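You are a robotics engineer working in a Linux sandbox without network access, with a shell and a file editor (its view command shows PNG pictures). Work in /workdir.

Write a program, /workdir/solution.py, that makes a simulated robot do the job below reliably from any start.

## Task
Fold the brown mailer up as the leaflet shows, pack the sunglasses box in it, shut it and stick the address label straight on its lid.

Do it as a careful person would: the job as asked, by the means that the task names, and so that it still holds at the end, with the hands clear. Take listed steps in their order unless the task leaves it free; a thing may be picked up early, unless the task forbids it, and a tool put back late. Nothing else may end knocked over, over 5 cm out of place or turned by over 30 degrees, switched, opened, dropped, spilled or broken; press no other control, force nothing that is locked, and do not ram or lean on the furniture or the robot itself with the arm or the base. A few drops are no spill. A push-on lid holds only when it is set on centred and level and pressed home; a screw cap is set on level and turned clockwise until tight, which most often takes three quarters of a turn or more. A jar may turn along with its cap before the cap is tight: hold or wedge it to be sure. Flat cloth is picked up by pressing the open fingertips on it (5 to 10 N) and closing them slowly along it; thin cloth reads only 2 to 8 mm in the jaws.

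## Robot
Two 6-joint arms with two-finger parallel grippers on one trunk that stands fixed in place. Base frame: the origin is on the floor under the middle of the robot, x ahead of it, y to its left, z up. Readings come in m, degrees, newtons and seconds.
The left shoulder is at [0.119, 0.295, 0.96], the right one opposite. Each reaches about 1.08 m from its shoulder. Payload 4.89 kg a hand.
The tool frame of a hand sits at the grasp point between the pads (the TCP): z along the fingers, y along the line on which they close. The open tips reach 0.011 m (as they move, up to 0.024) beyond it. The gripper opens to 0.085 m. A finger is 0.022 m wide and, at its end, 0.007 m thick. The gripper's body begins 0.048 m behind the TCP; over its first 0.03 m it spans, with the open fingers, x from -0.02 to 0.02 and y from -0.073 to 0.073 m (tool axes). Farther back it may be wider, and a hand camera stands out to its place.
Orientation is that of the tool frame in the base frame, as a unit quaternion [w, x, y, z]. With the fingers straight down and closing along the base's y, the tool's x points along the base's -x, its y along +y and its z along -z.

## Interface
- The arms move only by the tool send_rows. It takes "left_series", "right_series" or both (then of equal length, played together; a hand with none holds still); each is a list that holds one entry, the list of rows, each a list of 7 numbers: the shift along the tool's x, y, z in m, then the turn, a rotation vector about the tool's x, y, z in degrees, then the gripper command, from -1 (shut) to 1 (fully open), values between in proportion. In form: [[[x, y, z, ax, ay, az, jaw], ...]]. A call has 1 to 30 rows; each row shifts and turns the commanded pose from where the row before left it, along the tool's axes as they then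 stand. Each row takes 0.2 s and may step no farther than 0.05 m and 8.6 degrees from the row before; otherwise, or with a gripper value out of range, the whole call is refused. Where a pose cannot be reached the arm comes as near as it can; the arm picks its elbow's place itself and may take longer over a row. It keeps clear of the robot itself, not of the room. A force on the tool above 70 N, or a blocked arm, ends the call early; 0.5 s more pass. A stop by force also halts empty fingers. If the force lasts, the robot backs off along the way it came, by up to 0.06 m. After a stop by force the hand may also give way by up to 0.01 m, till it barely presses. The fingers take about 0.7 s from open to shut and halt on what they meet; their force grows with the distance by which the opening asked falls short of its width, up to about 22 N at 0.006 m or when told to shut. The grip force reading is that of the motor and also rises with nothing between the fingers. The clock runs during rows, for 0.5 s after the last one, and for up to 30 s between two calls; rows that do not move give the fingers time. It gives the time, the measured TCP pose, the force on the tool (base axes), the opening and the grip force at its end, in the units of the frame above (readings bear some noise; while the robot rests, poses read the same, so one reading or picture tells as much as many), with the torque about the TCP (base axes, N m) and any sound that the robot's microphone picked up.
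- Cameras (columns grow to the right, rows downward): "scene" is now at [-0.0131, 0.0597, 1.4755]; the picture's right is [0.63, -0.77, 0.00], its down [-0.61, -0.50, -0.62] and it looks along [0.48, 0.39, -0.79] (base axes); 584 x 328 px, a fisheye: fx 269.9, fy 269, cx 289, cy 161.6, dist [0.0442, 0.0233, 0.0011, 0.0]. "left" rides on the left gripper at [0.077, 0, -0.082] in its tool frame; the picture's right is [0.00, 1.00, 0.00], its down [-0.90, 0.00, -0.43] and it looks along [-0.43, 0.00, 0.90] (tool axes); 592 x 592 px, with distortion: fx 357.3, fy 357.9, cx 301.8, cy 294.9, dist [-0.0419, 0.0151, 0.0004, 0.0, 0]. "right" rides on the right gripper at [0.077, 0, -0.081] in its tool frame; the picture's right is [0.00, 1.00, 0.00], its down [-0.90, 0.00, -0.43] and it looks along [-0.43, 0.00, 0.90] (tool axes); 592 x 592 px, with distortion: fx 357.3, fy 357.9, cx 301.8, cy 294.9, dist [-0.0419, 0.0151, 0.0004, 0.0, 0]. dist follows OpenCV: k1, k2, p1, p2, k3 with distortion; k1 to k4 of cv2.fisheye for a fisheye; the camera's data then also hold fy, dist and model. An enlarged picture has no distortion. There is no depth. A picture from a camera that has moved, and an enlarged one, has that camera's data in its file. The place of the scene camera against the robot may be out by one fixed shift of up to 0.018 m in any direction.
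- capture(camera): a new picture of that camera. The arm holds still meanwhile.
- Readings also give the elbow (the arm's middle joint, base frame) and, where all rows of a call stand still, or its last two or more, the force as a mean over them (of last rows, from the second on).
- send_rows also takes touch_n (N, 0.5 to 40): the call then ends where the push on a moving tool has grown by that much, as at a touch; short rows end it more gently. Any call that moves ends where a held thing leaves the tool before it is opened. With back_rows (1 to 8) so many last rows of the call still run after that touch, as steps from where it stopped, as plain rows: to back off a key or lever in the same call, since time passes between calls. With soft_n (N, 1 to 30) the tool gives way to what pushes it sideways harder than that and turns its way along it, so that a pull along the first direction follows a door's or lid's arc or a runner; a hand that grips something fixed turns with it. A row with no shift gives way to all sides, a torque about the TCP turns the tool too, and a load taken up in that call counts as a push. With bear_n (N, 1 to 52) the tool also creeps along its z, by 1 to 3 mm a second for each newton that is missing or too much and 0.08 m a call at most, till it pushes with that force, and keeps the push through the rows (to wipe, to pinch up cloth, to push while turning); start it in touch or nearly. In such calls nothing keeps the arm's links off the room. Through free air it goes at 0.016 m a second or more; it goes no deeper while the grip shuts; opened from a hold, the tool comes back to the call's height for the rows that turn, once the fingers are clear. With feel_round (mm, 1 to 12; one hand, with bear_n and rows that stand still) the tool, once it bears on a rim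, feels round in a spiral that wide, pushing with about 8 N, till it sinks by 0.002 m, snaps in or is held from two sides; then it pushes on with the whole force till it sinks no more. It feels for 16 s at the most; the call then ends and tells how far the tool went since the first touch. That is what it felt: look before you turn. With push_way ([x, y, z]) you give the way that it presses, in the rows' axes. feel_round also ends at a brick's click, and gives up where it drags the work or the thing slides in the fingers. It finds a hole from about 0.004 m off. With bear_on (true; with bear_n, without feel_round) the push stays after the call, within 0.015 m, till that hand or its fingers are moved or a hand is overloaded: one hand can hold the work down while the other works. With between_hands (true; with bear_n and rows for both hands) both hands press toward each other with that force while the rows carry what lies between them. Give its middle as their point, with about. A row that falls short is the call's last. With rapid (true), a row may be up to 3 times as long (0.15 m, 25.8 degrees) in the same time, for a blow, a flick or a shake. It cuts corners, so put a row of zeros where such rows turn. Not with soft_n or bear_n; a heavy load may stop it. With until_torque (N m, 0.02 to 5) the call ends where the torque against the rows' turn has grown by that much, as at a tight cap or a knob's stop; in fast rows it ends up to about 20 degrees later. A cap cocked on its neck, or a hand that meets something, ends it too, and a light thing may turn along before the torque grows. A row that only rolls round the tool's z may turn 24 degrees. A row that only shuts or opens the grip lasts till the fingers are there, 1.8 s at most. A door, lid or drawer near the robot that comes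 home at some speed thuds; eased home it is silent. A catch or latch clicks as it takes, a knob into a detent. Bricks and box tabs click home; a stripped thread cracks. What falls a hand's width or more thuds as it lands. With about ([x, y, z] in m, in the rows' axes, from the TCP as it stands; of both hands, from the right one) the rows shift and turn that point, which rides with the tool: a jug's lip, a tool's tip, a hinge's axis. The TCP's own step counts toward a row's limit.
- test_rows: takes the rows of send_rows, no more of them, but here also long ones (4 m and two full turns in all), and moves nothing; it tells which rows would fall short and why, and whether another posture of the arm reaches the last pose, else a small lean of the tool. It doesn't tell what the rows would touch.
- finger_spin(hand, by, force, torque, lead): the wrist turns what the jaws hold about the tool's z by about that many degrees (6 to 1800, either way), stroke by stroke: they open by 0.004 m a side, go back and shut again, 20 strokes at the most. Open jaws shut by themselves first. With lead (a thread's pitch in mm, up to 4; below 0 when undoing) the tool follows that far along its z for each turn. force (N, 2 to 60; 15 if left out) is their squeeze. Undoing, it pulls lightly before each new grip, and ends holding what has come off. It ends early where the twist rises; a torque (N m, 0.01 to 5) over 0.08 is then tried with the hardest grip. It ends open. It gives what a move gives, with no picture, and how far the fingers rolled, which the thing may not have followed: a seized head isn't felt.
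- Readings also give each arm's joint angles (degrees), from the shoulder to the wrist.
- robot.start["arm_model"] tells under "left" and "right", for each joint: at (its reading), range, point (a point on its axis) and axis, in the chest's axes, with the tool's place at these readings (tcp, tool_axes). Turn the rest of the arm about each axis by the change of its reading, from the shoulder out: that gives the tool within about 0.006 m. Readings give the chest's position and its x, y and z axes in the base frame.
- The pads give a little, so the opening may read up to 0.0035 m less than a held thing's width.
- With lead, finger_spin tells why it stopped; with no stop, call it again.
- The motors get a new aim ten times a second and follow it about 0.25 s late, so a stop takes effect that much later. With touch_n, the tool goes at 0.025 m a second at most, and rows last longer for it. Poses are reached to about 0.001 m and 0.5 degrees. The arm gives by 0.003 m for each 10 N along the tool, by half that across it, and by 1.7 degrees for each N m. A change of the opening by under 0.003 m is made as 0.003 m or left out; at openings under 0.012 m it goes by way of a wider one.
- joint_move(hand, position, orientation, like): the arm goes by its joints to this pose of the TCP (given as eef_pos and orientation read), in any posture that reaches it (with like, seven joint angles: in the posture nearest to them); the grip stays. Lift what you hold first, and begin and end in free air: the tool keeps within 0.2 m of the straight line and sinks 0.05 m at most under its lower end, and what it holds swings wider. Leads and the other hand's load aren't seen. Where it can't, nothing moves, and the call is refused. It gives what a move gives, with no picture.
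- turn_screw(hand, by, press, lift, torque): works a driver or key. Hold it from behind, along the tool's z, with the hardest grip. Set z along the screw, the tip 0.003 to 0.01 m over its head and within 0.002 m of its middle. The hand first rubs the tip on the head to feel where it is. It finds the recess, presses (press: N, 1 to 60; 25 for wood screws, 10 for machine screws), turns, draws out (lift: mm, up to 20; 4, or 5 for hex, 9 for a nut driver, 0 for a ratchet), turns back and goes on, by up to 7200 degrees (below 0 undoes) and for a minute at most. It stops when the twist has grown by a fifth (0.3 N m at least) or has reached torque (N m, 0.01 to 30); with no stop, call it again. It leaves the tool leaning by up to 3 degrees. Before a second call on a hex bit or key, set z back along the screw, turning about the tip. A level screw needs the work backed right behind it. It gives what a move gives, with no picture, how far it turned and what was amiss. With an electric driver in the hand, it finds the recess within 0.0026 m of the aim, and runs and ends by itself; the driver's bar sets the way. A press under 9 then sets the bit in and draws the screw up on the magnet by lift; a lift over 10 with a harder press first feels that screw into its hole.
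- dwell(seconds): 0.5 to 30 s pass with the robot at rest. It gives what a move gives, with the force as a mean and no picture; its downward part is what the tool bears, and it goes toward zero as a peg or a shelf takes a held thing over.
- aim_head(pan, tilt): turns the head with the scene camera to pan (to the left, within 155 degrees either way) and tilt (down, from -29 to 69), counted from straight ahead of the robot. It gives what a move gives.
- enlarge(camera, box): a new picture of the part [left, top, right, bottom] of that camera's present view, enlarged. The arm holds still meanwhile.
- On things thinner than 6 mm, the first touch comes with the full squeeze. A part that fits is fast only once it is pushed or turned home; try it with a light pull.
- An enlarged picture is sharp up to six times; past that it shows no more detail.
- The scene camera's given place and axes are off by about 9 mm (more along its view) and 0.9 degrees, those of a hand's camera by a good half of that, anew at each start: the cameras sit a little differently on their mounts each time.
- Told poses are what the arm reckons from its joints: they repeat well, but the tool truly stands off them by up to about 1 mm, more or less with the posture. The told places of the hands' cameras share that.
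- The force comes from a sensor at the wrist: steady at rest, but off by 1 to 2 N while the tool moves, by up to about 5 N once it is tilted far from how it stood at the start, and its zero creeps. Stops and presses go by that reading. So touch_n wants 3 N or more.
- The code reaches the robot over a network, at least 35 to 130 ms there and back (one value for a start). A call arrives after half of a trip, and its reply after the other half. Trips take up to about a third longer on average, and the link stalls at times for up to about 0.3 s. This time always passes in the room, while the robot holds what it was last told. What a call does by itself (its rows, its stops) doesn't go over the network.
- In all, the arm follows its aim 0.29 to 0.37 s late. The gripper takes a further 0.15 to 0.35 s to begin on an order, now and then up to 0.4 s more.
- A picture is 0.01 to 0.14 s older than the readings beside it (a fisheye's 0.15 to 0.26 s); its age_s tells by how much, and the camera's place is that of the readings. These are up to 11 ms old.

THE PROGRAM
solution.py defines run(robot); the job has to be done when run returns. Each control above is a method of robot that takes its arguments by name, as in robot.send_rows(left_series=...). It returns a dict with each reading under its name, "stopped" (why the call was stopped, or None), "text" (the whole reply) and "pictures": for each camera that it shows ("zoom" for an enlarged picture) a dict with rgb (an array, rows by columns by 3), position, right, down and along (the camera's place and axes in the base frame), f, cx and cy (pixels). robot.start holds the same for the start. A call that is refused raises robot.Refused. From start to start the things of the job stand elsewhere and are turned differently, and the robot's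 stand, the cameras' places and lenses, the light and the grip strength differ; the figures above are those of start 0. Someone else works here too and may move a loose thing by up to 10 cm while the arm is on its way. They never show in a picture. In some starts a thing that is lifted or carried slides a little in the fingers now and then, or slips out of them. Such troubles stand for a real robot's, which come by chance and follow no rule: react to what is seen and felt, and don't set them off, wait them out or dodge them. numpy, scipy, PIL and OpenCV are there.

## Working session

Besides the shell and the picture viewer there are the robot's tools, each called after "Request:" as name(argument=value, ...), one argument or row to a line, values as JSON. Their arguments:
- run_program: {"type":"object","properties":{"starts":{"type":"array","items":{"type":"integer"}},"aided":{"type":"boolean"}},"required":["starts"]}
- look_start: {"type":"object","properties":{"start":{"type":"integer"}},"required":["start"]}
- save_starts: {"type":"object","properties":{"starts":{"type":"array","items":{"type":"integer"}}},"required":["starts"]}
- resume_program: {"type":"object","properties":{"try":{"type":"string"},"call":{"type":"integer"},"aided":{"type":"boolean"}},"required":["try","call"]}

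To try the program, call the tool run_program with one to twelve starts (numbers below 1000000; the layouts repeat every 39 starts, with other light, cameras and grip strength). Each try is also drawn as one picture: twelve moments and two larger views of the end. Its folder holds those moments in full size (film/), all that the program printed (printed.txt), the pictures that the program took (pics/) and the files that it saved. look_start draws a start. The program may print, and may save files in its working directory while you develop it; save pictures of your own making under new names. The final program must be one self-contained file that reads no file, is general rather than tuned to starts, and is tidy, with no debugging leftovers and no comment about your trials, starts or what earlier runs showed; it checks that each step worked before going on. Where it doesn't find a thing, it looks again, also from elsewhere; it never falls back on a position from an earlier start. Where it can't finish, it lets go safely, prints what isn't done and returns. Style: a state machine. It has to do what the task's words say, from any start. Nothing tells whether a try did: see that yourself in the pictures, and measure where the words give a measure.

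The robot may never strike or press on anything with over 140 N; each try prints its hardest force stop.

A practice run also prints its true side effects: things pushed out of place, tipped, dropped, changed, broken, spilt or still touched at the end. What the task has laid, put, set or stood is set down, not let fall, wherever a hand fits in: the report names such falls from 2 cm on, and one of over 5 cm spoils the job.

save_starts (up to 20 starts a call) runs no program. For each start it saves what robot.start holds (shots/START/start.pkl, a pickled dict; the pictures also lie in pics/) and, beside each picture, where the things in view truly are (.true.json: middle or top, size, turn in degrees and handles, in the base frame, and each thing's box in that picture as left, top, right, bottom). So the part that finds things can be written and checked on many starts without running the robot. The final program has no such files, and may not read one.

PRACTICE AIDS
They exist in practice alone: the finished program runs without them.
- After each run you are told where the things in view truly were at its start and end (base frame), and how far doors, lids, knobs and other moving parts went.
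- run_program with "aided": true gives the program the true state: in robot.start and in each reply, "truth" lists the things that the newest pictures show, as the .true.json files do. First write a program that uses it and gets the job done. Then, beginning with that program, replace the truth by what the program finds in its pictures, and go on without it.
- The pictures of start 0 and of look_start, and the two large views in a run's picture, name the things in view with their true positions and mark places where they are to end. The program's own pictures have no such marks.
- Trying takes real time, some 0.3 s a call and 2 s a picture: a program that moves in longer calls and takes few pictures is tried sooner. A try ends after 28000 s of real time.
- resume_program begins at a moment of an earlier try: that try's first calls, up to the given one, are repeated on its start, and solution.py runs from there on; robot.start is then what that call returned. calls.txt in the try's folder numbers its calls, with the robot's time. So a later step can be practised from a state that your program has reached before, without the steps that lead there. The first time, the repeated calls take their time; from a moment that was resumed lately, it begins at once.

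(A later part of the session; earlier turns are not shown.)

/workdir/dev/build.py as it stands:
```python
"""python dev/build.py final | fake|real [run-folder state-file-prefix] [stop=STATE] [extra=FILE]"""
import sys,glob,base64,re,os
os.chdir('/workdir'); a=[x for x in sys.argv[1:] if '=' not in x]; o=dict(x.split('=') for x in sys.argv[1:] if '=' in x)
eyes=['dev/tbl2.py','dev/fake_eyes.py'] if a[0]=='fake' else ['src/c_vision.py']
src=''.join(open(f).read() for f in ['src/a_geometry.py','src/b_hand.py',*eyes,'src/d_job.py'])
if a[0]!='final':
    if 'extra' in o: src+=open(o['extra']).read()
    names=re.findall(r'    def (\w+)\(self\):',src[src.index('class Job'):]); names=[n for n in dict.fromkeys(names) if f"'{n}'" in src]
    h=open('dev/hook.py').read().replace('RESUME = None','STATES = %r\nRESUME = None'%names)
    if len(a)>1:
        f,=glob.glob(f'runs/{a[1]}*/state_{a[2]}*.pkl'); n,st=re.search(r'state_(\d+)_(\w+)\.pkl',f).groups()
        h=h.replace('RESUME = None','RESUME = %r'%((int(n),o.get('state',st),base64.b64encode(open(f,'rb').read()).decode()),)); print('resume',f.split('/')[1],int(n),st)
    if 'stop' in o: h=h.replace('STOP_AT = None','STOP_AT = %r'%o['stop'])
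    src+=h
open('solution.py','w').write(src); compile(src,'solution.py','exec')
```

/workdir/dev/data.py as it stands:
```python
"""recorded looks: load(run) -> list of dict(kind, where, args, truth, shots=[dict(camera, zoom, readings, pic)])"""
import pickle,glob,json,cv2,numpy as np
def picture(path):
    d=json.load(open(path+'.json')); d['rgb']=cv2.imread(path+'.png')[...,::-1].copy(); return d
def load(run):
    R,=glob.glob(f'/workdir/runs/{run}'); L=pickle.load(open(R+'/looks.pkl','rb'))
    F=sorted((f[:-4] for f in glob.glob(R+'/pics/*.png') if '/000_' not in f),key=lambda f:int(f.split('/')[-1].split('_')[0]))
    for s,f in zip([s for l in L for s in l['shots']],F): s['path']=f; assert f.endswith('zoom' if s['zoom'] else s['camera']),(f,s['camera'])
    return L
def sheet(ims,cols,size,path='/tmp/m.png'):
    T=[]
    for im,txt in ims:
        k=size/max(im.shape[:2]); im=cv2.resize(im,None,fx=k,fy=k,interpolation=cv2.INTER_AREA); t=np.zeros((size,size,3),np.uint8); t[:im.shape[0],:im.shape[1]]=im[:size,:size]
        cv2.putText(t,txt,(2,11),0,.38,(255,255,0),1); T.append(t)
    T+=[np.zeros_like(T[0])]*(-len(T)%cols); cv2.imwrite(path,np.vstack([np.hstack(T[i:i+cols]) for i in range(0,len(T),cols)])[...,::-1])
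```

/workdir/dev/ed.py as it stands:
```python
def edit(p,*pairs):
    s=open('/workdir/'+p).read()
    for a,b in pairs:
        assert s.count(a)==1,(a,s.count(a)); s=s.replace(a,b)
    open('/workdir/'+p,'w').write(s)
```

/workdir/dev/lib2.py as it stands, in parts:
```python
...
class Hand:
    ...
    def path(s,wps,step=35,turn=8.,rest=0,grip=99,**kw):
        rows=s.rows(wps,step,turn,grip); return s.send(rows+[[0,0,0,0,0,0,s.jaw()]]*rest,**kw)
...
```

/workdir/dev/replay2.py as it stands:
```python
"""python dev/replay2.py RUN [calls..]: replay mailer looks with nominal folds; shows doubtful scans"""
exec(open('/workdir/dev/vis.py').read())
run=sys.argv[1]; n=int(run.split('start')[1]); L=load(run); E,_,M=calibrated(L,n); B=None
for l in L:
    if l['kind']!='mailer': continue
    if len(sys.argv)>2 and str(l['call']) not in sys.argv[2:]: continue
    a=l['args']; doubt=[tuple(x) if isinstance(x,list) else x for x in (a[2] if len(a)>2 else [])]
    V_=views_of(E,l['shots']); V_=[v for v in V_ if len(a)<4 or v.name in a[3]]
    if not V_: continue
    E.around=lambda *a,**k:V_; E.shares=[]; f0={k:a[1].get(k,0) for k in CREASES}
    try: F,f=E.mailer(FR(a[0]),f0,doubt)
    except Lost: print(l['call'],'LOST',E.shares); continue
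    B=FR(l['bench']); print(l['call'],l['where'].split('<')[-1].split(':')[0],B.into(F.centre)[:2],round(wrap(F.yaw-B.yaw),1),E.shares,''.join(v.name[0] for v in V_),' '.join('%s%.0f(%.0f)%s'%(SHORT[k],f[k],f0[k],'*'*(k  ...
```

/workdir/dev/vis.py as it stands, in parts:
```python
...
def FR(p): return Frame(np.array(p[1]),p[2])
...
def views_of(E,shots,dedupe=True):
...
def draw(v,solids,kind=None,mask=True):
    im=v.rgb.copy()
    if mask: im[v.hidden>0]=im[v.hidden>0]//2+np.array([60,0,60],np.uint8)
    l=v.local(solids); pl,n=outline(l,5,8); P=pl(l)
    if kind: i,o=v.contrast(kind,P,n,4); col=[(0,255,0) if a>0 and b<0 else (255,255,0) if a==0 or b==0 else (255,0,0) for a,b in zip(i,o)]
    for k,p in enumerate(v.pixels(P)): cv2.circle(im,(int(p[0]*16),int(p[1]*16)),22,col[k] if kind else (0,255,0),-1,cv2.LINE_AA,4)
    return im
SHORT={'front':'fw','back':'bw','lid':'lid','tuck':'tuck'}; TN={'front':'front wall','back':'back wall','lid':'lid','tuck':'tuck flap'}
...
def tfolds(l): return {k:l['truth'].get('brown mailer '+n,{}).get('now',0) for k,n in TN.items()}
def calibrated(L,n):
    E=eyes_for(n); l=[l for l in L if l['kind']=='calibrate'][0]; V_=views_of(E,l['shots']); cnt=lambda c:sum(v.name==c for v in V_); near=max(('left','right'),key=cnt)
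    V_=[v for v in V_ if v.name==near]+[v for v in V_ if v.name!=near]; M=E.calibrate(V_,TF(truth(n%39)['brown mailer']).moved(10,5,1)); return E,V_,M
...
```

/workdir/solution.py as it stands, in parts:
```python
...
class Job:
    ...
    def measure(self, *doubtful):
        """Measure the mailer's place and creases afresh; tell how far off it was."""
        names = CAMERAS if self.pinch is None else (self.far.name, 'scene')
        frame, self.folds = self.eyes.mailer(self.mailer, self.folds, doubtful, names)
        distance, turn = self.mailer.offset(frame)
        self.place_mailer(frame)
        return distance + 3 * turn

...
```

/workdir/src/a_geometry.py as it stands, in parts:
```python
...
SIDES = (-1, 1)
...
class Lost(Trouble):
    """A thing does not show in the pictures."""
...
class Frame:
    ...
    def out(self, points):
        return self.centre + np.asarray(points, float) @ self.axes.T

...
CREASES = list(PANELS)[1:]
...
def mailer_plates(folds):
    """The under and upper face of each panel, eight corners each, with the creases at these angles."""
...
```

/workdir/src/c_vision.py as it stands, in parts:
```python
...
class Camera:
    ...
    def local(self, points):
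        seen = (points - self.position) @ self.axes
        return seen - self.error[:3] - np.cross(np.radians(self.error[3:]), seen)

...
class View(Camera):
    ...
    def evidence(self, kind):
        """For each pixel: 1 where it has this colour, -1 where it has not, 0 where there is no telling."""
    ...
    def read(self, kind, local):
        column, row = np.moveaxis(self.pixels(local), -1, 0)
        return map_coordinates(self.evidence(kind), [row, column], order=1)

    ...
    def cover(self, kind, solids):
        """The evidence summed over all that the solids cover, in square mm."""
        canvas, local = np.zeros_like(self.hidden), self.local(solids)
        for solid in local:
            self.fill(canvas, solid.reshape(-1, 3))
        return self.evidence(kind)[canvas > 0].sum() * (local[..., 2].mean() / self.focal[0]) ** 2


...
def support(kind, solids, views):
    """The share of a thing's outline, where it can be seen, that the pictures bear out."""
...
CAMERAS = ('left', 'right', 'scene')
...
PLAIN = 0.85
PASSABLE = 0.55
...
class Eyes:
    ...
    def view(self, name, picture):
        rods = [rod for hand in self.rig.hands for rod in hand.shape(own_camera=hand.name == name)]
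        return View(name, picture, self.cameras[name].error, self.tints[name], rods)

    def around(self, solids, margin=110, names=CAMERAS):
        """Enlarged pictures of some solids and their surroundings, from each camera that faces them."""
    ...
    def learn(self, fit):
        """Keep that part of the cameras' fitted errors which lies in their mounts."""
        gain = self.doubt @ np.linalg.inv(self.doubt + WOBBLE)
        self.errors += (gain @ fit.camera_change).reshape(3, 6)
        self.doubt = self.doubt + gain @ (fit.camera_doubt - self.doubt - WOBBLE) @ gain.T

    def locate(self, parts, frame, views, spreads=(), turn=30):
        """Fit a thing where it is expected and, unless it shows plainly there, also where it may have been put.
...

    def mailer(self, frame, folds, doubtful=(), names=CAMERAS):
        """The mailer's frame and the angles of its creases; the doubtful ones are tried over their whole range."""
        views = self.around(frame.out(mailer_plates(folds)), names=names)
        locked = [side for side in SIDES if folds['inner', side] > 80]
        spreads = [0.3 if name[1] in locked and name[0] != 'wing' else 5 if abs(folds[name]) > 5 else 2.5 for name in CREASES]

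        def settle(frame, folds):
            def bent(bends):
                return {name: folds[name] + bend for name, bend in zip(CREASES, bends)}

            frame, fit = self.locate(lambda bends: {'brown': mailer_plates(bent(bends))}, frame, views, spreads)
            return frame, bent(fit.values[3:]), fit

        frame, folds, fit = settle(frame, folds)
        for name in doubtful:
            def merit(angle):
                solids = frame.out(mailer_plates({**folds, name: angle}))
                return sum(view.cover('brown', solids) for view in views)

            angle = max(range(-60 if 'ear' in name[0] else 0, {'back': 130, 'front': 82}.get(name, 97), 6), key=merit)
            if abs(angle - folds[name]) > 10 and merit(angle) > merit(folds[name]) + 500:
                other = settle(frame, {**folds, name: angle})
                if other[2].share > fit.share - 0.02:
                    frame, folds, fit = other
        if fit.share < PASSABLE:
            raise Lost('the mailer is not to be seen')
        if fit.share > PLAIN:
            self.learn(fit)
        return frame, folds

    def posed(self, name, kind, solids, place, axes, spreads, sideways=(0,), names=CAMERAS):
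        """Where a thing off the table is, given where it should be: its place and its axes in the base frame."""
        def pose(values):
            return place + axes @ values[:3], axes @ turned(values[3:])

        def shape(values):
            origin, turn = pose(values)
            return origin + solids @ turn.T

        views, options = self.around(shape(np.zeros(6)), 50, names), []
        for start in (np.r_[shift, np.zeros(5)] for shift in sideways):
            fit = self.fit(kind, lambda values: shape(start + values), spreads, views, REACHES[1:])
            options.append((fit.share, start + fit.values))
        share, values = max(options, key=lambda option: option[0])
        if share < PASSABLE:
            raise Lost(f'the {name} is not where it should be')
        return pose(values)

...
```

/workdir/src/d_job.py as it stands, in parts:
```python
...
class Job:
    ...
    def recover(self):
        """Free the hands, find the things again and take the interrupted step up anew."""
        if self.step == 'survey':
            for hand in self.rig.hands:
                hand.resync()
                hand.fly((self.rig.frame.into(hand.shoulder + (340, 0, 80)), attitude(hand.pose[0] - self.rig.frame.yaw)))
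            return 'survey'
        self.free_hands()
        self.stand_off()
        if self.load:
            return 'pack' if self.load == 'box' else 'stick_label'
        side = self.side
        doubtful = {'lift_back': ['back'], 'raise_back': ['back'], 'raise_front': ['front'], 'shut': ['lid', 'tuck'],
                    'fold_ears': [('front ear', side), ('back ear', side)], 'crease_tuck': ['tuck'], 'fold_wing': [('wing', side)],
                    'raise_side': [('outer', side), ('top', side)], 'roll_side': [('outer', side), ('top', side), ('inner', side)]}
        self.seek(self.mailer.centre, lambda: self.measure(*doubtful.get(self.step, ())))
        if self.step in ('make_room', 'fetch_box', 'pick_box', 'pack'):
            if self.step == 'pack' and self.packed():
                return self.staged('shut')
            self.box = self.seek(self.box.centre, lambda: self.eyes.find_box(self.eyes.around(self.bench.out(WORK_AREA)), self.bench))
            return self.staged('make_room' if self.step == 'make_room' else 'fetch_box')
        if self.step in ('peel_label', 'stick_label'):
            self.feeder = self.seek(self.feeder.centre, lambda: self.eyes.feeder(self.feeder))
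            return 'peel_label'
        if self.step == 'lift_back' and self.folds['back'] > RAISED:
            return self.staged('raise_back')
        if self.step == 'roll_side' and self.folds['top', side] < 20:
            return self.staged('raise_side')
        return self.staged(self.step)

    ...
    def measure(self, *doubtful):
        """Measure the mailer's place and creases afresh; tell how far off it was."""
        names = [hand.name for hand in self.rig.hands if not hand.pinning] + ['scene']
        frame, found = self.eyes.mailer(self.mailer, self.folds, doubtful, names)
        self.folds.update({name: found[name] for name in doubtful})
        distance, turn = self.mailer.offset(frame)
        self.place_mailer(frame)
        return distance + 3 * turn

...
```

```bash
cd /workdir && grep -n "outward = 90\|49 - 3\|found\[name\]\|pinning\|RAISED" src/*.py | head -20; ls dev/replay2.py; python dev/replay2.py 046_start31 2>&1 | tail -16; python dev/replay2.py 046_start56 2>&1 | tail -18
```

```text
src/b_hand.py:43:        self.carrying = self.pinning = False
src/b_hand.py:155:        self.pinning = 'bear_on' in options
src/d_job.py:69:RAISED = 13
src/d_job.py:153:        if self.step == 'lift_back' and self.folds['back'] > RAISED:
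src/d_job.py:183:        names = [hand.name for hand in self.rig.hands if not hand.pinning] + ['scene']
src/d_job.py:185:        self.folds.update({name: found[name] for name in doubtful})
src/d_job.py:289:        if hand.side < 0 and self.folds['back'] > RAISED:
src/d_job.py:309:        self.rig.frame, raised = self.mailer, self.folds['back'] > RAISED
src/d_job.py:369:        outward = 90 - 55 * side
src/d_job.py:370:        pose, way = attitude(outward + 180, 49 - 3 * side, outward), heading(outward)
src/d_job.py:395:        if self.folds['back'] < RAISED:
dev/replay2.py
108 hover [-468.7   27.1] 0.4 [0.57, 0.57] lrs bw131(125) lbe-3(-30) rbe-3(-33)
119 seek [-468.4   26.1] 0.6 [0.65, 0.65] lrs fw-1(-1)*
123 hover [-468.6   26.5] 0.6 [0.62, 0.62] lrs 
131 align [-462.7   37.7] 0.7 [0.59, 0.59] lrs 
136 hover [-463.6   38.9] 0.6 [0.59, 0.59] lrs 
152 seek [-463.2   38.5] 0.6 [0.64, 0.64] lrslrs fw-1(-2)*
157 hover [-463.1   38.5] 0.6 [0.64, 0.64] lrs bw133(128)
163 look [-463.6   38.9] 0.6 [0.71, 0.71] lrs 
173 look [-463.    41.6] -0.9 [0.76, 0.76] lrs fw85(86)* lfe-7(-15) rfe-10(-15)
180 hover [-462.3   40.2] -0.7 [0.64, 0.64] lrs 
184 look [-462.    37.9] -0.9 [0.65, 0.65] lrs lfe-10(-14)
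192 seek [-462.1   38.6] -0.0 [0.62, 0.62, 0.58, 0.58] lrs lfe-15(-10)* lbe-3(-3)*
203 seek [-463.    39.1] -0.0 [0.61, 0.61, 0.61, 0.61] lrslrs lfe-16(-16)* lbe-47(-60)*
214 seek [-462.9   39.2] -0.0 [0.61, 0.61] lrslrs lfe-16(-16)* lbe-57(-60)*
225 seek [-462.6   39.3] -0.0 [0.61, 0.61, 0.61, 0.61] lrslrs lfe-16(-16)* lbe-46(-59)*
236 seek [-462.8   39.3] -0.0 [0.61, 0.61, 0.6, 0.6] lrslrs lid-8(-4) lfe-16(-16)* lbe-51(-59)*
206 hover [-463.2   27.9] -2.2 [0.96] lrs 
217 seek [-461.7   27.7] -2.3 [0.95] lrs fw-2(-2)*
221 hover [-461.9   27.4] -2.4 [0.95] lrs 
229 align [-464.2   39.3] -2.5 [0.94] lrs 
234 hover [-464.6   39.8] -2.4 [0.96] lrs 
240 look [-464.2   40.3] -2.5 [0.91] lrs 
250 look [-463.6   42.6] -1.4 [0.94] lrs fw91(86)* lfe-5(-15) rfe-5(-15)
257 hover [-463.4   41.9] -1.4 [0.95] lrs 
261 look [-463.6   37.4] -1.3 [0.94] lrs 
269 seek [-463.4   41.9] -1.4 [0.8, 0.87, 0.88] lrs bw81(93) rfe78(-3)* rbe-43(-42)*
273 hover [-464.5   40.6] -1.5 [0.97] lrs 
277 look [-464.    31.2] -1.2 [0.93] lrs 
285 seek [-463.6   20.7] -0.8 [0.88] lrs lfe-12(-6) rfe78(78)* rbe-41(-42)*
289 hover [-464.    21.2] -1.0 [0.97] lrs lfe-8(-12)
293 look [-464.    14.4] -0.7 [0.94] lrs 
301 seek [-463.4   11. ] -5.4 [0.88] lrs lfe-10(-5) rfe78(78)* rbe-41(-41)*
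305 hover [-463.7   11.7] -5.6 [0.95] lrs 
309 look [-464.1    4.5] -5.4 [0.94] lrs 
```

```bash
cd /workdir && cat > /tmp/e1.py <<'E'
import sys; sys.path.insert(0,'/workdir/dev'); from ed import edit
edit('src/d_job.py',
("""        frame, found = self.eyes.mailer(self.mailer, self.folds, doubtful, names)
        self.folds.update({name: found[name] for name in doubtful})
""","""        frame, self.folds = self.eyes.mailer(self.mailer, self.folds, doubtful, names)
"""),
("""        doubtful = {'lift_back': ['back'], 'raise_back': ['back'], 'raise_front': ['front'], 'shut': ['lid', 'tuck'],
                    'fold_ears': [('front ear', side), ('back ear', side)], 'crease_tuck': ['tuck'], 'fold_wing': [('wing', side)],
""","""        doubtful = {'lift_back': ['back'], 'raise_back': ['back'], 'raise_front': ['back', 'front'], 'shut': ['lid', 'tuck'],
                    'crease_tuck': ['tuck'], 'fold_wing': [('wing', side)],
"""))
s=open('/workdir/src/c_vision.py').read()
a=s.index("    def mailer(self"); b=s.index("    def posed(")
s=s[:a]+'''    def mailer(self, frame, folds, doubtful=(), names=CAMERAS):
        """The mailer's frame, and its creases with the doubtful ones measured over their whole range."""
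        views = self.around(frame.out(mailer_plates(folds)), names=names)
        locked = [side for side in SIDES if folds['inner', side] > 80]
        spreads = [0.3 if name[1] in locked and name[0] != 'wing' else 5 if abs(folds[name]) > 5 else 2.5 for name in CREASES]

        def settle(frame, angles):
            def bent(bends):
                return {name: angles[name] + bend for name, bend in zip(CREASES, bends)}

            frame, fit = self.locate(lambda bends: {'brown': mailer_plates(bent(bends))}, frame, views, spreads)
            return frame, bent(fit.values[3:]), fit

        frame, angles, fit = settle(frame, folds)
        if fit.share < PLAIN and not locked and 'back' not in doubtful:
            doubtful = ('back', *doubtful)
        for name in doubtful:
            def merit(angle):
                solids = frame.out(mailer_plates({**angles, name: angle}))
                return sum(view.cover('brown', solids) for view in views)

            angle = max(range(-60 if 'ear' in name[0] else 0, {'back': 130, 'front': 82}.get(name, 97), 6), key=merit)
            if abs(angle - angles[name]) > 10 and merit(angle) > merit(angles[name]) + 500:
                other = settle(frame, {**angles, name: angle})
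                if other[2].share > fit.share - 0.02:
                    frame, angles, fit = other
        if fit.share < PASSABLE:
            raise Lost('the mailer is not to be seen')
        if fit.share > PLAIN:
            self.learn(fit)
        return frame, {**folds, **{name: angles[name] for name in doubtful}}

'''+s[b:]
open('/workdir/src/c_vision.py','w').write(s)
edit('dev/replay2.py',("run=sys.argv[1];","SET=dict(x.split('=') for x in sys.argv if '=' in x); sys.argv=[x for x in sys.argv if '=' not in x]; run=sys.argv[1];"),
("    try: F,f","    f0.update({k:float(v) for k,v in SET.items()})\n    try: F,f"))
E
python /tmp/e1.py; python dev/replay2.py 046_start31 108 119 123 131 157 163; python dev/replay2.py 046_start31 173 180 184 192 front=80; python dev/replay2.py 046_start56 250 257 261 273 277 front=80;  python dev/replay2.py 045_start42 190 197 201 front=80
```

```text
108 hover [-468.6   26.5] 0.5 [0.59, 0.59, 0.52, 0.52] lrs bw131(125)
119 seek [-468.1   25.6] 0.8 [0.65, 0.65, 0.92] lrs fw-0(-1)* bw98(131)
123 hover [-467.9   26.1] 0.8 [0.62, 0.62, 0.87] lrs bw98(133)
131 align [-462.3   37.5] 0.9 [0.58, 0.58, 0.56, 0.56] lrs 
157 hover [-462.9   38.6] 0.6 [0.65, 0.65, 0.57, 0.57] lrs bw133(128)
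163 look [-463.9   39.1] 0.7 [0.69, 0.69, 0.54, 0.54] lrs 
173 look [-462.4   41.5] -0.7 [0.74, 0.68, 0.57, 0.57] lrs fw83(80)*
180 hover [-461.8   40.3] -0.4 [0.67, 0.67, 0.92] lrs bw94(131)
184 look [-461.6   40.1] -0.5 [0.65, 0.65, 0.91] lrs bw94(133)
192 seek [-462.    38.4] 0.2 [0.72, 0.72, 0.89, 0.94] lrs bw80(132) lfe-6(-10)* lbe-41(-3)*
250 look [-464.    41.3] -1.4 [0.94] lrs fw88(80)*
257 hover [-463.    41.9] -1.4 [0.96] lrs 
261 look [-463.1   41.8] -1.4 [0.95] lrs 
273 hover [-464.    40.4] -1.4 [0.97] lrs 
277 look [-463.8   41.4] -1.4 [0.97] lrs 
190 look [-471.2   41.3] -2.9 [0.93] lrs fw88(80)*
197 hover [-470.5   41.6] -2.7 [0.95] lrs 
201 look [-470.8   41.5] -2.7 [0.94] lrs 
```

```bash
cd /workdir && cat > /tmp/t1.py <<'E'
exec(open('/workdir/dev/vis.py').read())
L=load('046_start31'); E,_,M=calibrated(L,31); ims=[]
for l in L:
    if l['call'] not in (108,131,163): continue
    a=l['args']; V_=views_of(E,l['shots']); F=FR(l['out'][0]); f={k:a[1].get(k,0) for k in CREASES}
    A=list(range(0,130,12))
    for v in V_:
        c=np.array([v.cover('brown',F.out(mailer_plates({**f,'back':x}))) for x in A]); print(l['call'],v.name,((c-c.max())/100).round().astype(int))
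        print('      sup',np.array([support('brown',F.out(mailer_plates({**f,'back':x})),[v])*100 for x in A]).round().astype(int))
        im=draw(v,F.out(mailer_plates({**f,'back':97})),'brown'); e=v.evidence('brown'); im[(e>0)]=im[(e>0)]//2+np.array([0,0,100],np.uint8); ims.append((im,str(l['call'])))
sheet(ims,3,400)
E
python /tmp/t1.py
```

```text
108 left [   0  -43  -81 -114 -143 -167 -186 -198 -199 -198 -207]
      sup [75 75 77 77 79 80 79 79 79 77 75]
108 right [   0  -13  -41  -72  -98 -119 -152 -191 -221 -255 -298]
      sup [37 40 40 43 44 50 62 64 75 65 65]
108 scene [   0  -62 -120 -165 -193 -199 -174 -114  -31  -68 -197]
      sup [38 35 37 36 34 37 40 46 50 52 55]
131 left [-207 -237 -255 -258 -223 -185 -146  -92    0  -57  -65]
      sup [51 50 50 53 57 57 58 60 64 64 63]
131 right [   0  -17  -51  -91 -130 -169 -203 -224 -215 -252 -312]
      sup [36 37 39 39 39 41 41 44 60 52 55]
131 scene [   0  -54 -114 -162 -192 -200 -184 -137  -56 -115 -211]
      sup [54 56 52 51 52 53 55 58 65 66 73]
163 left [   0  -42  -80 -114 -145 -171 -192 -204 -206 -205 -199]
      sup [73 74 75 76 77 77 77 76 78 78 79]
163 right [   0  -16  -40  -81 -123 -161 -196 -225 -249 -267 -288]
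      sup [ 7  6 15 29 29 29 29 27 21 23 23]
163 scene [   0  -50  -98 -149 -184 -198 -183 -139  -61 -120 -237]
      sup [47 32 35 31 29 31 35 37 48 44 49]
```

View /tmp/m.png

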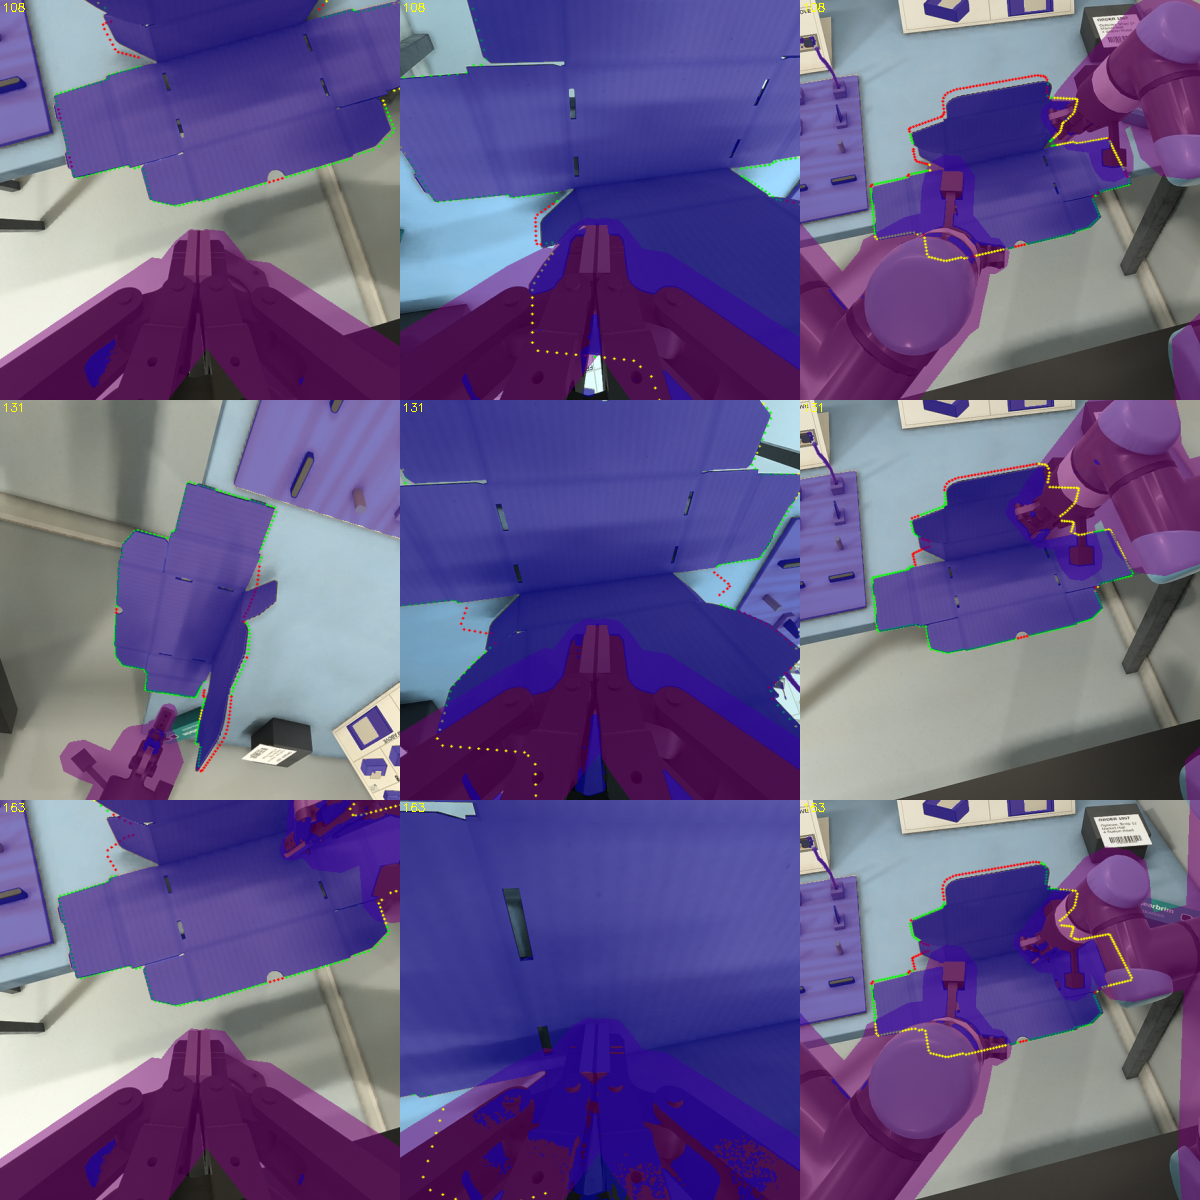

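```bash
cd /workdir && python - <<'E'
import sys; sys.path.insert(0,'/workdir/dev'); from ed import edit
edit('src/c_vision.py',
('''"""The evidence summed over all that the solids cover, in square mm."""''','''"""The evidence summed over all that the solids cover, in square mm at the first one's distance."""'''),
("(local[..., 2].mean() / self.focal[0]) ** 2","(local[0, ..., 2].mean() / self.focal[0]) ** 2"))
E
python dev/replay2.py 046_start31 101 108 119 123 131 157 163; python dev/replay2.py 046_start31 173 180 184 192 front=80; python dev/replay2.py 046_start56 132 175 199 250 269 285 front=80 | cut -c1-150
cat > /tmp/t2.py <<'E'
exec(open('/workdir/dev/vis.py').read())
# can the scans recover the truth from a wrong guess, and do they keep a right one?
for run,n in (('043_start11',11),('045_start42',42)):
    L=load(run); E,_,M=calibrated(L,n)
    for l in L:
        a=l['args']
        if l['kind']!='mailer' or len(a)<3 or not a[2]: continue
        doubt=[tuple(x) if isinstance(x,list) else x for x in a[2]]; V_=views_of(E,l['shots']); V_=[v for v in V_ if len(a)<4 or v.name in a[3]]
        if not V_: continue
        E.around=lambda *a,**k:V_; f0={k:a[1].get(k,0) for k in CREASES}; tf=tfolds(l) if n==11 else f0; out=[]
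        if n==11: f0=dict(tf)
        elif f0['front']>95: f0['front']=85
        for wrong in (None,0,45):
            E.shares=[]
            try: F,f=E.mailer(FR(a[0]),f0 if wrong is None else {**f0,**dict.fromkeys(doubt,wrong)},doubt); out.append(' '.join('%.0f'%f[k] for k in doubt)+' (%.2f)'%max(E.shares))
            except Lost: out.append('lost')
        print(n,l['call'],[SHORT[k]+'%.0f'%tf[k] for k in doubt],' | '.join(out))
E
python /tmp/t2.py
```

```text
101 look [-466.2   25.9] 0.6 [0.67, 0.7, 0.92] lrs bw126(92)*
108 hover [-468.4   27.2] 0.4 [0.56, 0.56, 0.82, 0.82] lrs bw100(125)
119 seek [-468.2   25.7] 0.7 [0.66, 0.66, 0.92] lrs fw-0(-1)* bw97(131)
123 hover [-468.    26.1] 0.7 [0.62, 0.62, 0.87] lrs bw98(133)
131 align [-462.    37.5] 0.8 [0.58, 0.58, 0.86] lrs bw97(132)
157 hover [-462.7   38.9] 0.6 [0.65, 0.65, 0.81, 0.81] lrs bw95(128)
163 look [-463.3   39.5] 0.7 [0.7, 0.7, 0.83, 0.83] lrs bw96(133)
173 look [-461.8   41.8] -0.7 [0.74, 0.68, 0.88] lrs fw82(80)* bw96(131)
180 hover [-461.9   40.4] -0.5 [0.66, 0.66, 0.92] lrs bw94(131)
184 look [-461.6   40.3] -0.5 [0.65, 0.65, 0.91] lrs bw94(133)
192 seek [-462.1   38.6] 0.1 [0.72, 0.72, 0.89, 0.94] lrs bw80(132) lfe-6(-10)* lbe-41(-3)*
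132 LOST [0.48, 0.26]
175 LOST [0.51, 0.51]
199 look [-462.9   27.7] -2.0 [0.72, 0.72] lrs bw100(92)*
250 look [-464.    41.3] -1.4 [0.94] lrs fw88(80)*
269 seek [-463.1   41.9] -1.4 [0.98] lrs rfe-3(-3)* rbe-42(-42)*
285 seek [-463.    20.9] -0.9 [0.96] lrs rfe78(78)* rbe-41(-42)*
42 122 ['bw32'] 25 (0.89) | 20 (0.89) | 26 (0.90)
42 146 ['bw92'] 100 (0.92) | 101 (0.93) | 101 (0.92)
42 170 ['fw-2'] 74 (0.95) | 74 (0.95) | 74 (0.95)
42 190 ['fw89'] 91 (0.92) | 79 (0.89) | 87 (0.92)
42 227 ['lfe90', 'lbe90'] 90 90 (0.96) | -2 0 (0.96) | 45 46 (0.96)
42 236 ['low48'] 48 (0.93) | 48 (0.94) | 48 (0.93)
42 244 ['low90'] 90 (0.89) | 96 (0.89) | lost
42 259 ['lwing92'] 90 (0.98) | 78 (0.98) | 83 (0.98)
42 295 ['rfe90', 'rbe90'] 90 90 (0.94) | 66 0 (0.93) | 51 48 (0.93)
42 304 ['row48'] 49 (0.89) | 49 (0.89) | 49 (0.89)
42 312 ['row90'] 90 (0.89) | lost | 73 (0.74)
42 320 ['tuck0'] 1 (0.93) | 1 (0.93) | 5 (0.93)
42 328 ['tuck50'] 49 (0.93) | 49 (0.93) | 49 (0.93)
42 338 ['rwing92'] 93 (0.92) | 72 (0.92) | 71 (0.92)
42 417 ['lid91'] 89 (0.98) | 89 (0.98) | 78 (0.95)
```

```bash
cd /workdir && python dev/dry2.py 8 22 | head -3 && python dev/build.py real
```

```text
The label lies 0.0 degrees from straight.
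8 calls 246 time 698 [-454.   48.] 10 [-464.   35.] skew [203, 0, 0]
The label lies 0.0 degrees from straight.
```

Request:
run_program(
  starts=[47,61],
  aided=true,
)

```text
start 47: the program ran to its end; ended at 824 s after 462 calls; force stops 1, the hardest at 70 N; side effects: none; picture: runs/047_start47/film.png
truly, at the start (base frame, m): brown mailer middle [0.677, -0.15, 0.741], turned -100.0 degrees; sunglasses box middle [0.575, -0.432, 0.758], turned -67.0 degrees; brown mailer inside top [0.681, -0.151, 0.743], turned -100.0 degrees; address label middle [0.787, -0.449, 0.815], turned -65.0 degrees; ear grip middle [0.663, 0.143, 0.764], turned -90.0 degrees; brown mailer left front ear middle [0.61, -0.016, 0.741], turned to -0.0 degrees (shut 90.0, open 0.0); brown mailer left wall top middle [0.705, 0.013, 0.741], turned to 0.0 degrees (shut 90.0, open 0.0); brown mailer left inner wall middle [0.711, 0.046, 0.741], turned to 0.0 degrees (shut 90.0, open 0.0); brown mailer left outer wall middle [0.699, -0.022, 0.741], turned to -0.0 degrees (shut 90.0, open 0.0); brow pad middle [0.593, 0.143, 0.754], turned -90.0 degrees; side shield middle [0.736, 0.143, 0.772], turned -90.0 degrees; left sport temple middle [0.816, 0.149, 0.816], turned -90.0 degrees; brown mailer left back ear middle [0.786, -0.046, 0.741], turned to 0.0 degrees (shut 90.0, open 0.0); ear grip middle [0.663, 0.229, 0.764], turned -90.0 degrees; brown mailer front wall middle [0.588, -0.135, 0.741], turned to 0.0 degrees (shut 90.0, open 0.0); brow pad middle [0.593, 0.229, 0.754], turned -90.0 degrees
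truly, at the end (base frame, m): brown mailer middle [0.663, -0.154, 0.741], turned -65.0 degrees; sunglasses box middle [0.67, -0.149, 0.761], turned -65.0 degrees; brown mailer inside top [0.667, -0.153, 0.743], turned -65.0 degrees; address label middle [0.67, -0.168, 0.804], turned -65.0 degrees; brown mailer lid middle [0.664, -0.154, 0.802], turned to 91.5 degrees (shut 90.0, open 0.0); brown mailer right wall top middle [0.703, -0.241, 0.805], turned to 86.1 degrees (shut 90.0, open 0.0); brown mailer left wall top middle [0.623, -0.068, 0.805], turned to 85.6 degrees (shut 90.0, open 0.0); brown mailer front wall middle [0.609, -0.179, 0.773], turned to 89.4 degrees (shut 90.0, open 0.0); brown mailer tuck flap middle [0.612, -0.178, 0.772], turned to 88.1 degrees (shut 90.0, open 0.0); brown mailer right lid wing middle [0.7, -0.232, 0.779], turned to 92.4 degrees (shut 90.0, open 0.0); brown mailer right front ear middle [0.673, -0.254, 0.772], turned to 89.5 degrees (shut 90.0, open 0.0); brown mailer right inner wall middle [0.701, -0.237, 0.774], turned to 93.2 degrees (shut 90.0, open 0.0); brown mailer right outer wall middle [0.704, -0.244, 0.773], turned to 89.6 degrees (shut 90.0, open 0.0); brown mailer left lid wing middle [0.627, -0.075, 0.779], turned to 89.1 degrees (shut 90.0, open 0.0); brown mailer left front ear middle [0.593, -0.082, 0.772], turned to 89.5 degrees (shut 90.0, open 0.0); brown mailer back wall middle [0.716, -0.13, 0.773], turned to 90.8 degrees (shut 90.0, open 0.0)
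truly, parts that move: brown mailer left front ear turns from 90 (shut) to 0 (open) degrees: -0 at the start, -20 to 161.1 on the way, 89.5 at the end; brown mailer left wall top turns from 90 (shut) to 0 (open) degrees: 0 at the start, -0.3 to 98.2 on the way, 85.6 at the end; brown mailer left inner wall turns from 90 (shut) to 0 (open) degrees: 0 at the start, 0 to 108.5 on the way, 93.7 at the end; brown mailer left outer wall turns from 90 (shut) to 0 (open) degrees: -0 at the start, -0 to 90.4 on the way, 89.6 at the end; brown mailer left back ear turns from 90 (shut) to 0 (open) degrees: 0 at the start, -73.8 to 157 on the way, 89.5 at the end; brown mailer front wall turns from 90 (shut) to 0 (open) degrees: 0 at the start, -1.3 to 143.6 on the way, 89.4 at the end; brown mailer right front ear turns from 90 (shut) to 0 (open) degrees: -0 at the start, -20 to 160 on the way, 89.5 at the end; brown mailer right inner wall turns from 90 (shut) to 0 (open) degrees: 0 at the start, 0 to 108.8 on the way, 93.2 at the end
0 survey; 20 make_room; 32 make_room; 32 align; 66 lift_back; 90 raise_back; 119 raise_front; TROUBLE the left arm stopped: stopped in row 24 (right hand): the force on the tool passed its limit at 70 N (the readings are from after the stop); the commanded pose is now the measured one
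raise_front: the left arm stopped: stopped in row 24 (right hand): the force on the tool passed its limit at 70 N (the readings are from after the stop); the commanded pose is now the measured one
131 recover; 138 align; 160 raise_front; 182 present_side; 197 fold_ears; 213 raise_side; 222 roll_side; 235 fold_wing; 249 present_side; 265 fold_ears; 281 raise_side; 290 roll_side; 303 crease_tuck; 314 fold_wing; 325 face_front; 334 fetch_box; 346 fetch_box; 346 pick_box; 359 pack; 377 face_front; 377 shut; 402 peel_label; 416 stick_label; 433 rub_label; The label lies 0.1 degrees from straight.
The mailer is folded, packed, shut and labelled.

start 61: the program ran to its end; ended at 917 s after 559 calls; force stops 0; side effects: po label is still touched; picture: runs/047_start61/film.png
truly, at the start (base frame, m): brown mailer middle [0.728, 0.382, 0.741], turned 55.0 degrees; sunglasses box middle [0.817, 0.091, 0.758], turned -127.0 degrees; brown mailer inside top [0.725, 0.384, 0.743], turned 55.0 degrees; address label middle [0.919, 0.263, 0.815], turned -45.0 degrees; brown mailer left lid wing middle [0.518, 0.396, 0.741], turned to 0.0 degrees (shut 90.0, open 0.0); brown mailer lid middle [0.582, 0.486, 0.741], turned to -0.0 degrees (shut 90.0, open 0.0); brown mailer tuck flap middle [0.512, 0.535, 0.741], turned to -0.0 degrees (shut 90.0, open 0.0); brown mailer left back ear middle [0.586, 0.334, 0.741], turned to 0.0 degrees (shut 90.0, open 0.0); brown mailer back wall middle [0.654, 0.434, 0.741], turned to -0.0 degrees (shut 90.0, open 0.0); ear grip middle [0.403, 0.605, 0.764], turned -45.0 degrees; brown mailer right lid wing middle [0.645, 0.576, 0.741], turned to 0.0 degrees (shut 90.0, open 0.0); side shield middle [0.455, 0.657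, 0.772], turned -45.0 degrees; brow pad middle [0.354, 0.556, 0.754], turned -45.0 degrees; left sport temple middle [0.507, 0.717, 0.816], turned -45.0 degrees; brown mailer left inner wall middle [0.613, 0.219, 0.741], turned to 0.0 degrees (shut 90.0, open 0.0); brown mailer left outer wall middle [0.653, 0.276, 0.741], turned to -0.0 degrees (shut 90.0, open 0.0)
truly, at the end (base frame, m): brown mailer middle [0.614, 0.391, 0.741], turned -92.0 degrees; sunglasses box middle [0.624, 0.389, 0.761], turned -93.0 degrees; brown mailer inside top [0.618, 0.391, 0.743], turned -92.0 degrees; address label middle [0.766, 0.445, 1.109], turned 91.0 degrees; brown mailer left wall top middle [0.618, 0.486, 0.805], turned to 85.4 degrees (shut 90.0, open 0.0); brown mailer lid middle [0.615, 0.391, 0.802], turned to 91.2 degrees (shut 90.0, open 0.0); brown mailer back wall middle [0.673, 0.388, 0.773], turned to 91.1 degrees (shut 90.0, open 0.0); brown mailer right wall top middle [0.61, 0.296, 0.805], turned to 83.4 degrees (shut 90.0, open 0.0); brown mailer left lid wing middle [0.619, 0.477, 0.779], turned to 91.5 degrees (shut 90.0, open 0.0); brown mailer left back ear middle [0.65, 0.484, 0.771], turned to 89.5 degrees (shut 90.0, open 0.0); brown mailer left inner wall middle [0.618, 0.482, 0.774], turned to 93.9 degrees (shut 90.0, open 0.0); brown mailer left outer wall middle [0.619, 0.489, 0.773], turned to 89.6 degrees (shut 90.0, open 0.0); brown mailer left front ear middle [0.585, 0.487, 0.772], turned to 89.5 degrees (shut 90.0, open 0.0); brown mailer right lid wing middle [0.611, 0.305, 0.779], turned to 91.6 degrees (shut 90.0, open 0.0); brown mailer right back ear middle [0.642, 0.294, 0.771], turned to 89.5 degrees (shut 90.0, open 0.0); brown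 mailer right inner wall middle [0.61, 0.3, 0.774], turned to 95.9 degrees (shut 90.0, open 0.0)
truly, parts that move: brown mailer left lid wing turns from 90 (shut) to 0 (open) degrees: 0 at the start, 0 to 155.9 on the way, 91.5 at the end; brown mailer lid turns from 90 (shut) to 0 (open) degrees: -0 at the start, -0.9 to 91.2 on the way, 91.2 at the end; brown mailer tuck flap turns from 90 (shut) to 0 (open) degrees: -0 at the start, -0 to 116.8 on the way, 88.4 at the end; brown mailer left back ear turns from 90 (shut) to 0 (open) degrees: 0 at the start, -73 to 159.2 on the way, 89.5 at the end; brown mailer back wall turns from 90 (shut) to 0 (open) degrees: -0 at the start, -0.6 to 160.7 on the way, 91.1 at the end; brown mailer right lid wing turns from 90 (shut) to 0 (open) degrees: 0 at the start, 0 to 157.1 on the way, 91.6 at the end; brown mailer left inner wall turns from 90 (shut) to 0 (open) degrees: 0 at the start, 0 to 109.4 on the way, 93.9 at the end; brown mailer left outer wall turns from 90 (shut) to 0 (open) degrees: -0 at the start, -0 to 90.4 on the way, 89.6 at the end
0 survey; 20 make_room; 20 align; 110 lift_back; 134 raise_back; 163 raise_front; 186 present_side; 201 fold_ears; 217 raise_side; 226 roll_side; 239 fold_wing; 253 present_side; 269 fold_ears; 285 raise_side; 294 roll_side; 307 crease_tuck; 318 fold_wing; 329 face_front; 338 fetch_box; 350 fetch_box; 350 pick_box; 363 pack; 382 face_front; 382 shut; 407 peel_label; TROUBLE the label does not come off the feeder
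peel_label: the label does not come off the feeder
422 recover; the label is not to be seen; looking again
the label is not to be seen; looking again
the label is not to be seen; looking again
TROUBLE looking from other sides did not help
recover: looking from other sides did not help
440 recover; the label is not to be seen; looking again
the label is not to be seen; looking again
the label is not to be seen; looking again
TROUBLE looking from other sides did not help
recover: looking from other sides did not help
457 recover; the label is not to be seen; looking again
the label is not to be seen; looking again
the label is not to be seen; looking again
TROUBLE looking from other sides did not help
recover: looking from other sides did not help
474 recover; the label is not to be seen; looking again
the label is not to be seen; looking again
the label is not to be seen; looking again
TROUBLE looking from other sides did not help
recover: looking from other sides did not help
491 recover; the label is not to be seen; looking again
the label is not to be seen; looking again
the label is not to be seen; looking again
TROUBLE looking from other sides did not help
recover: looking from other sides did not help
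508 recover; the label is not to be seen; looking again
the label is not to be seen; looking again
the label is not to be seen; looking again
TROUBLE looking from other sides did not help
recover: looking from other sides did not help
525 recover; the label is not to be seen; looking again
the label is not to be seen; looking again
the label is not to be seen; looking again
TROUBLE looking from other sides did not help
recover: looking from other sides did not help
542 recover; the label is not to be seen; looking again
the label is not to be seen; looking again
the label is not to be seen; looking again
TROUBLE looking from other sides did not help
recover: looking from other sides did not help
Not done: sticking the label on
```

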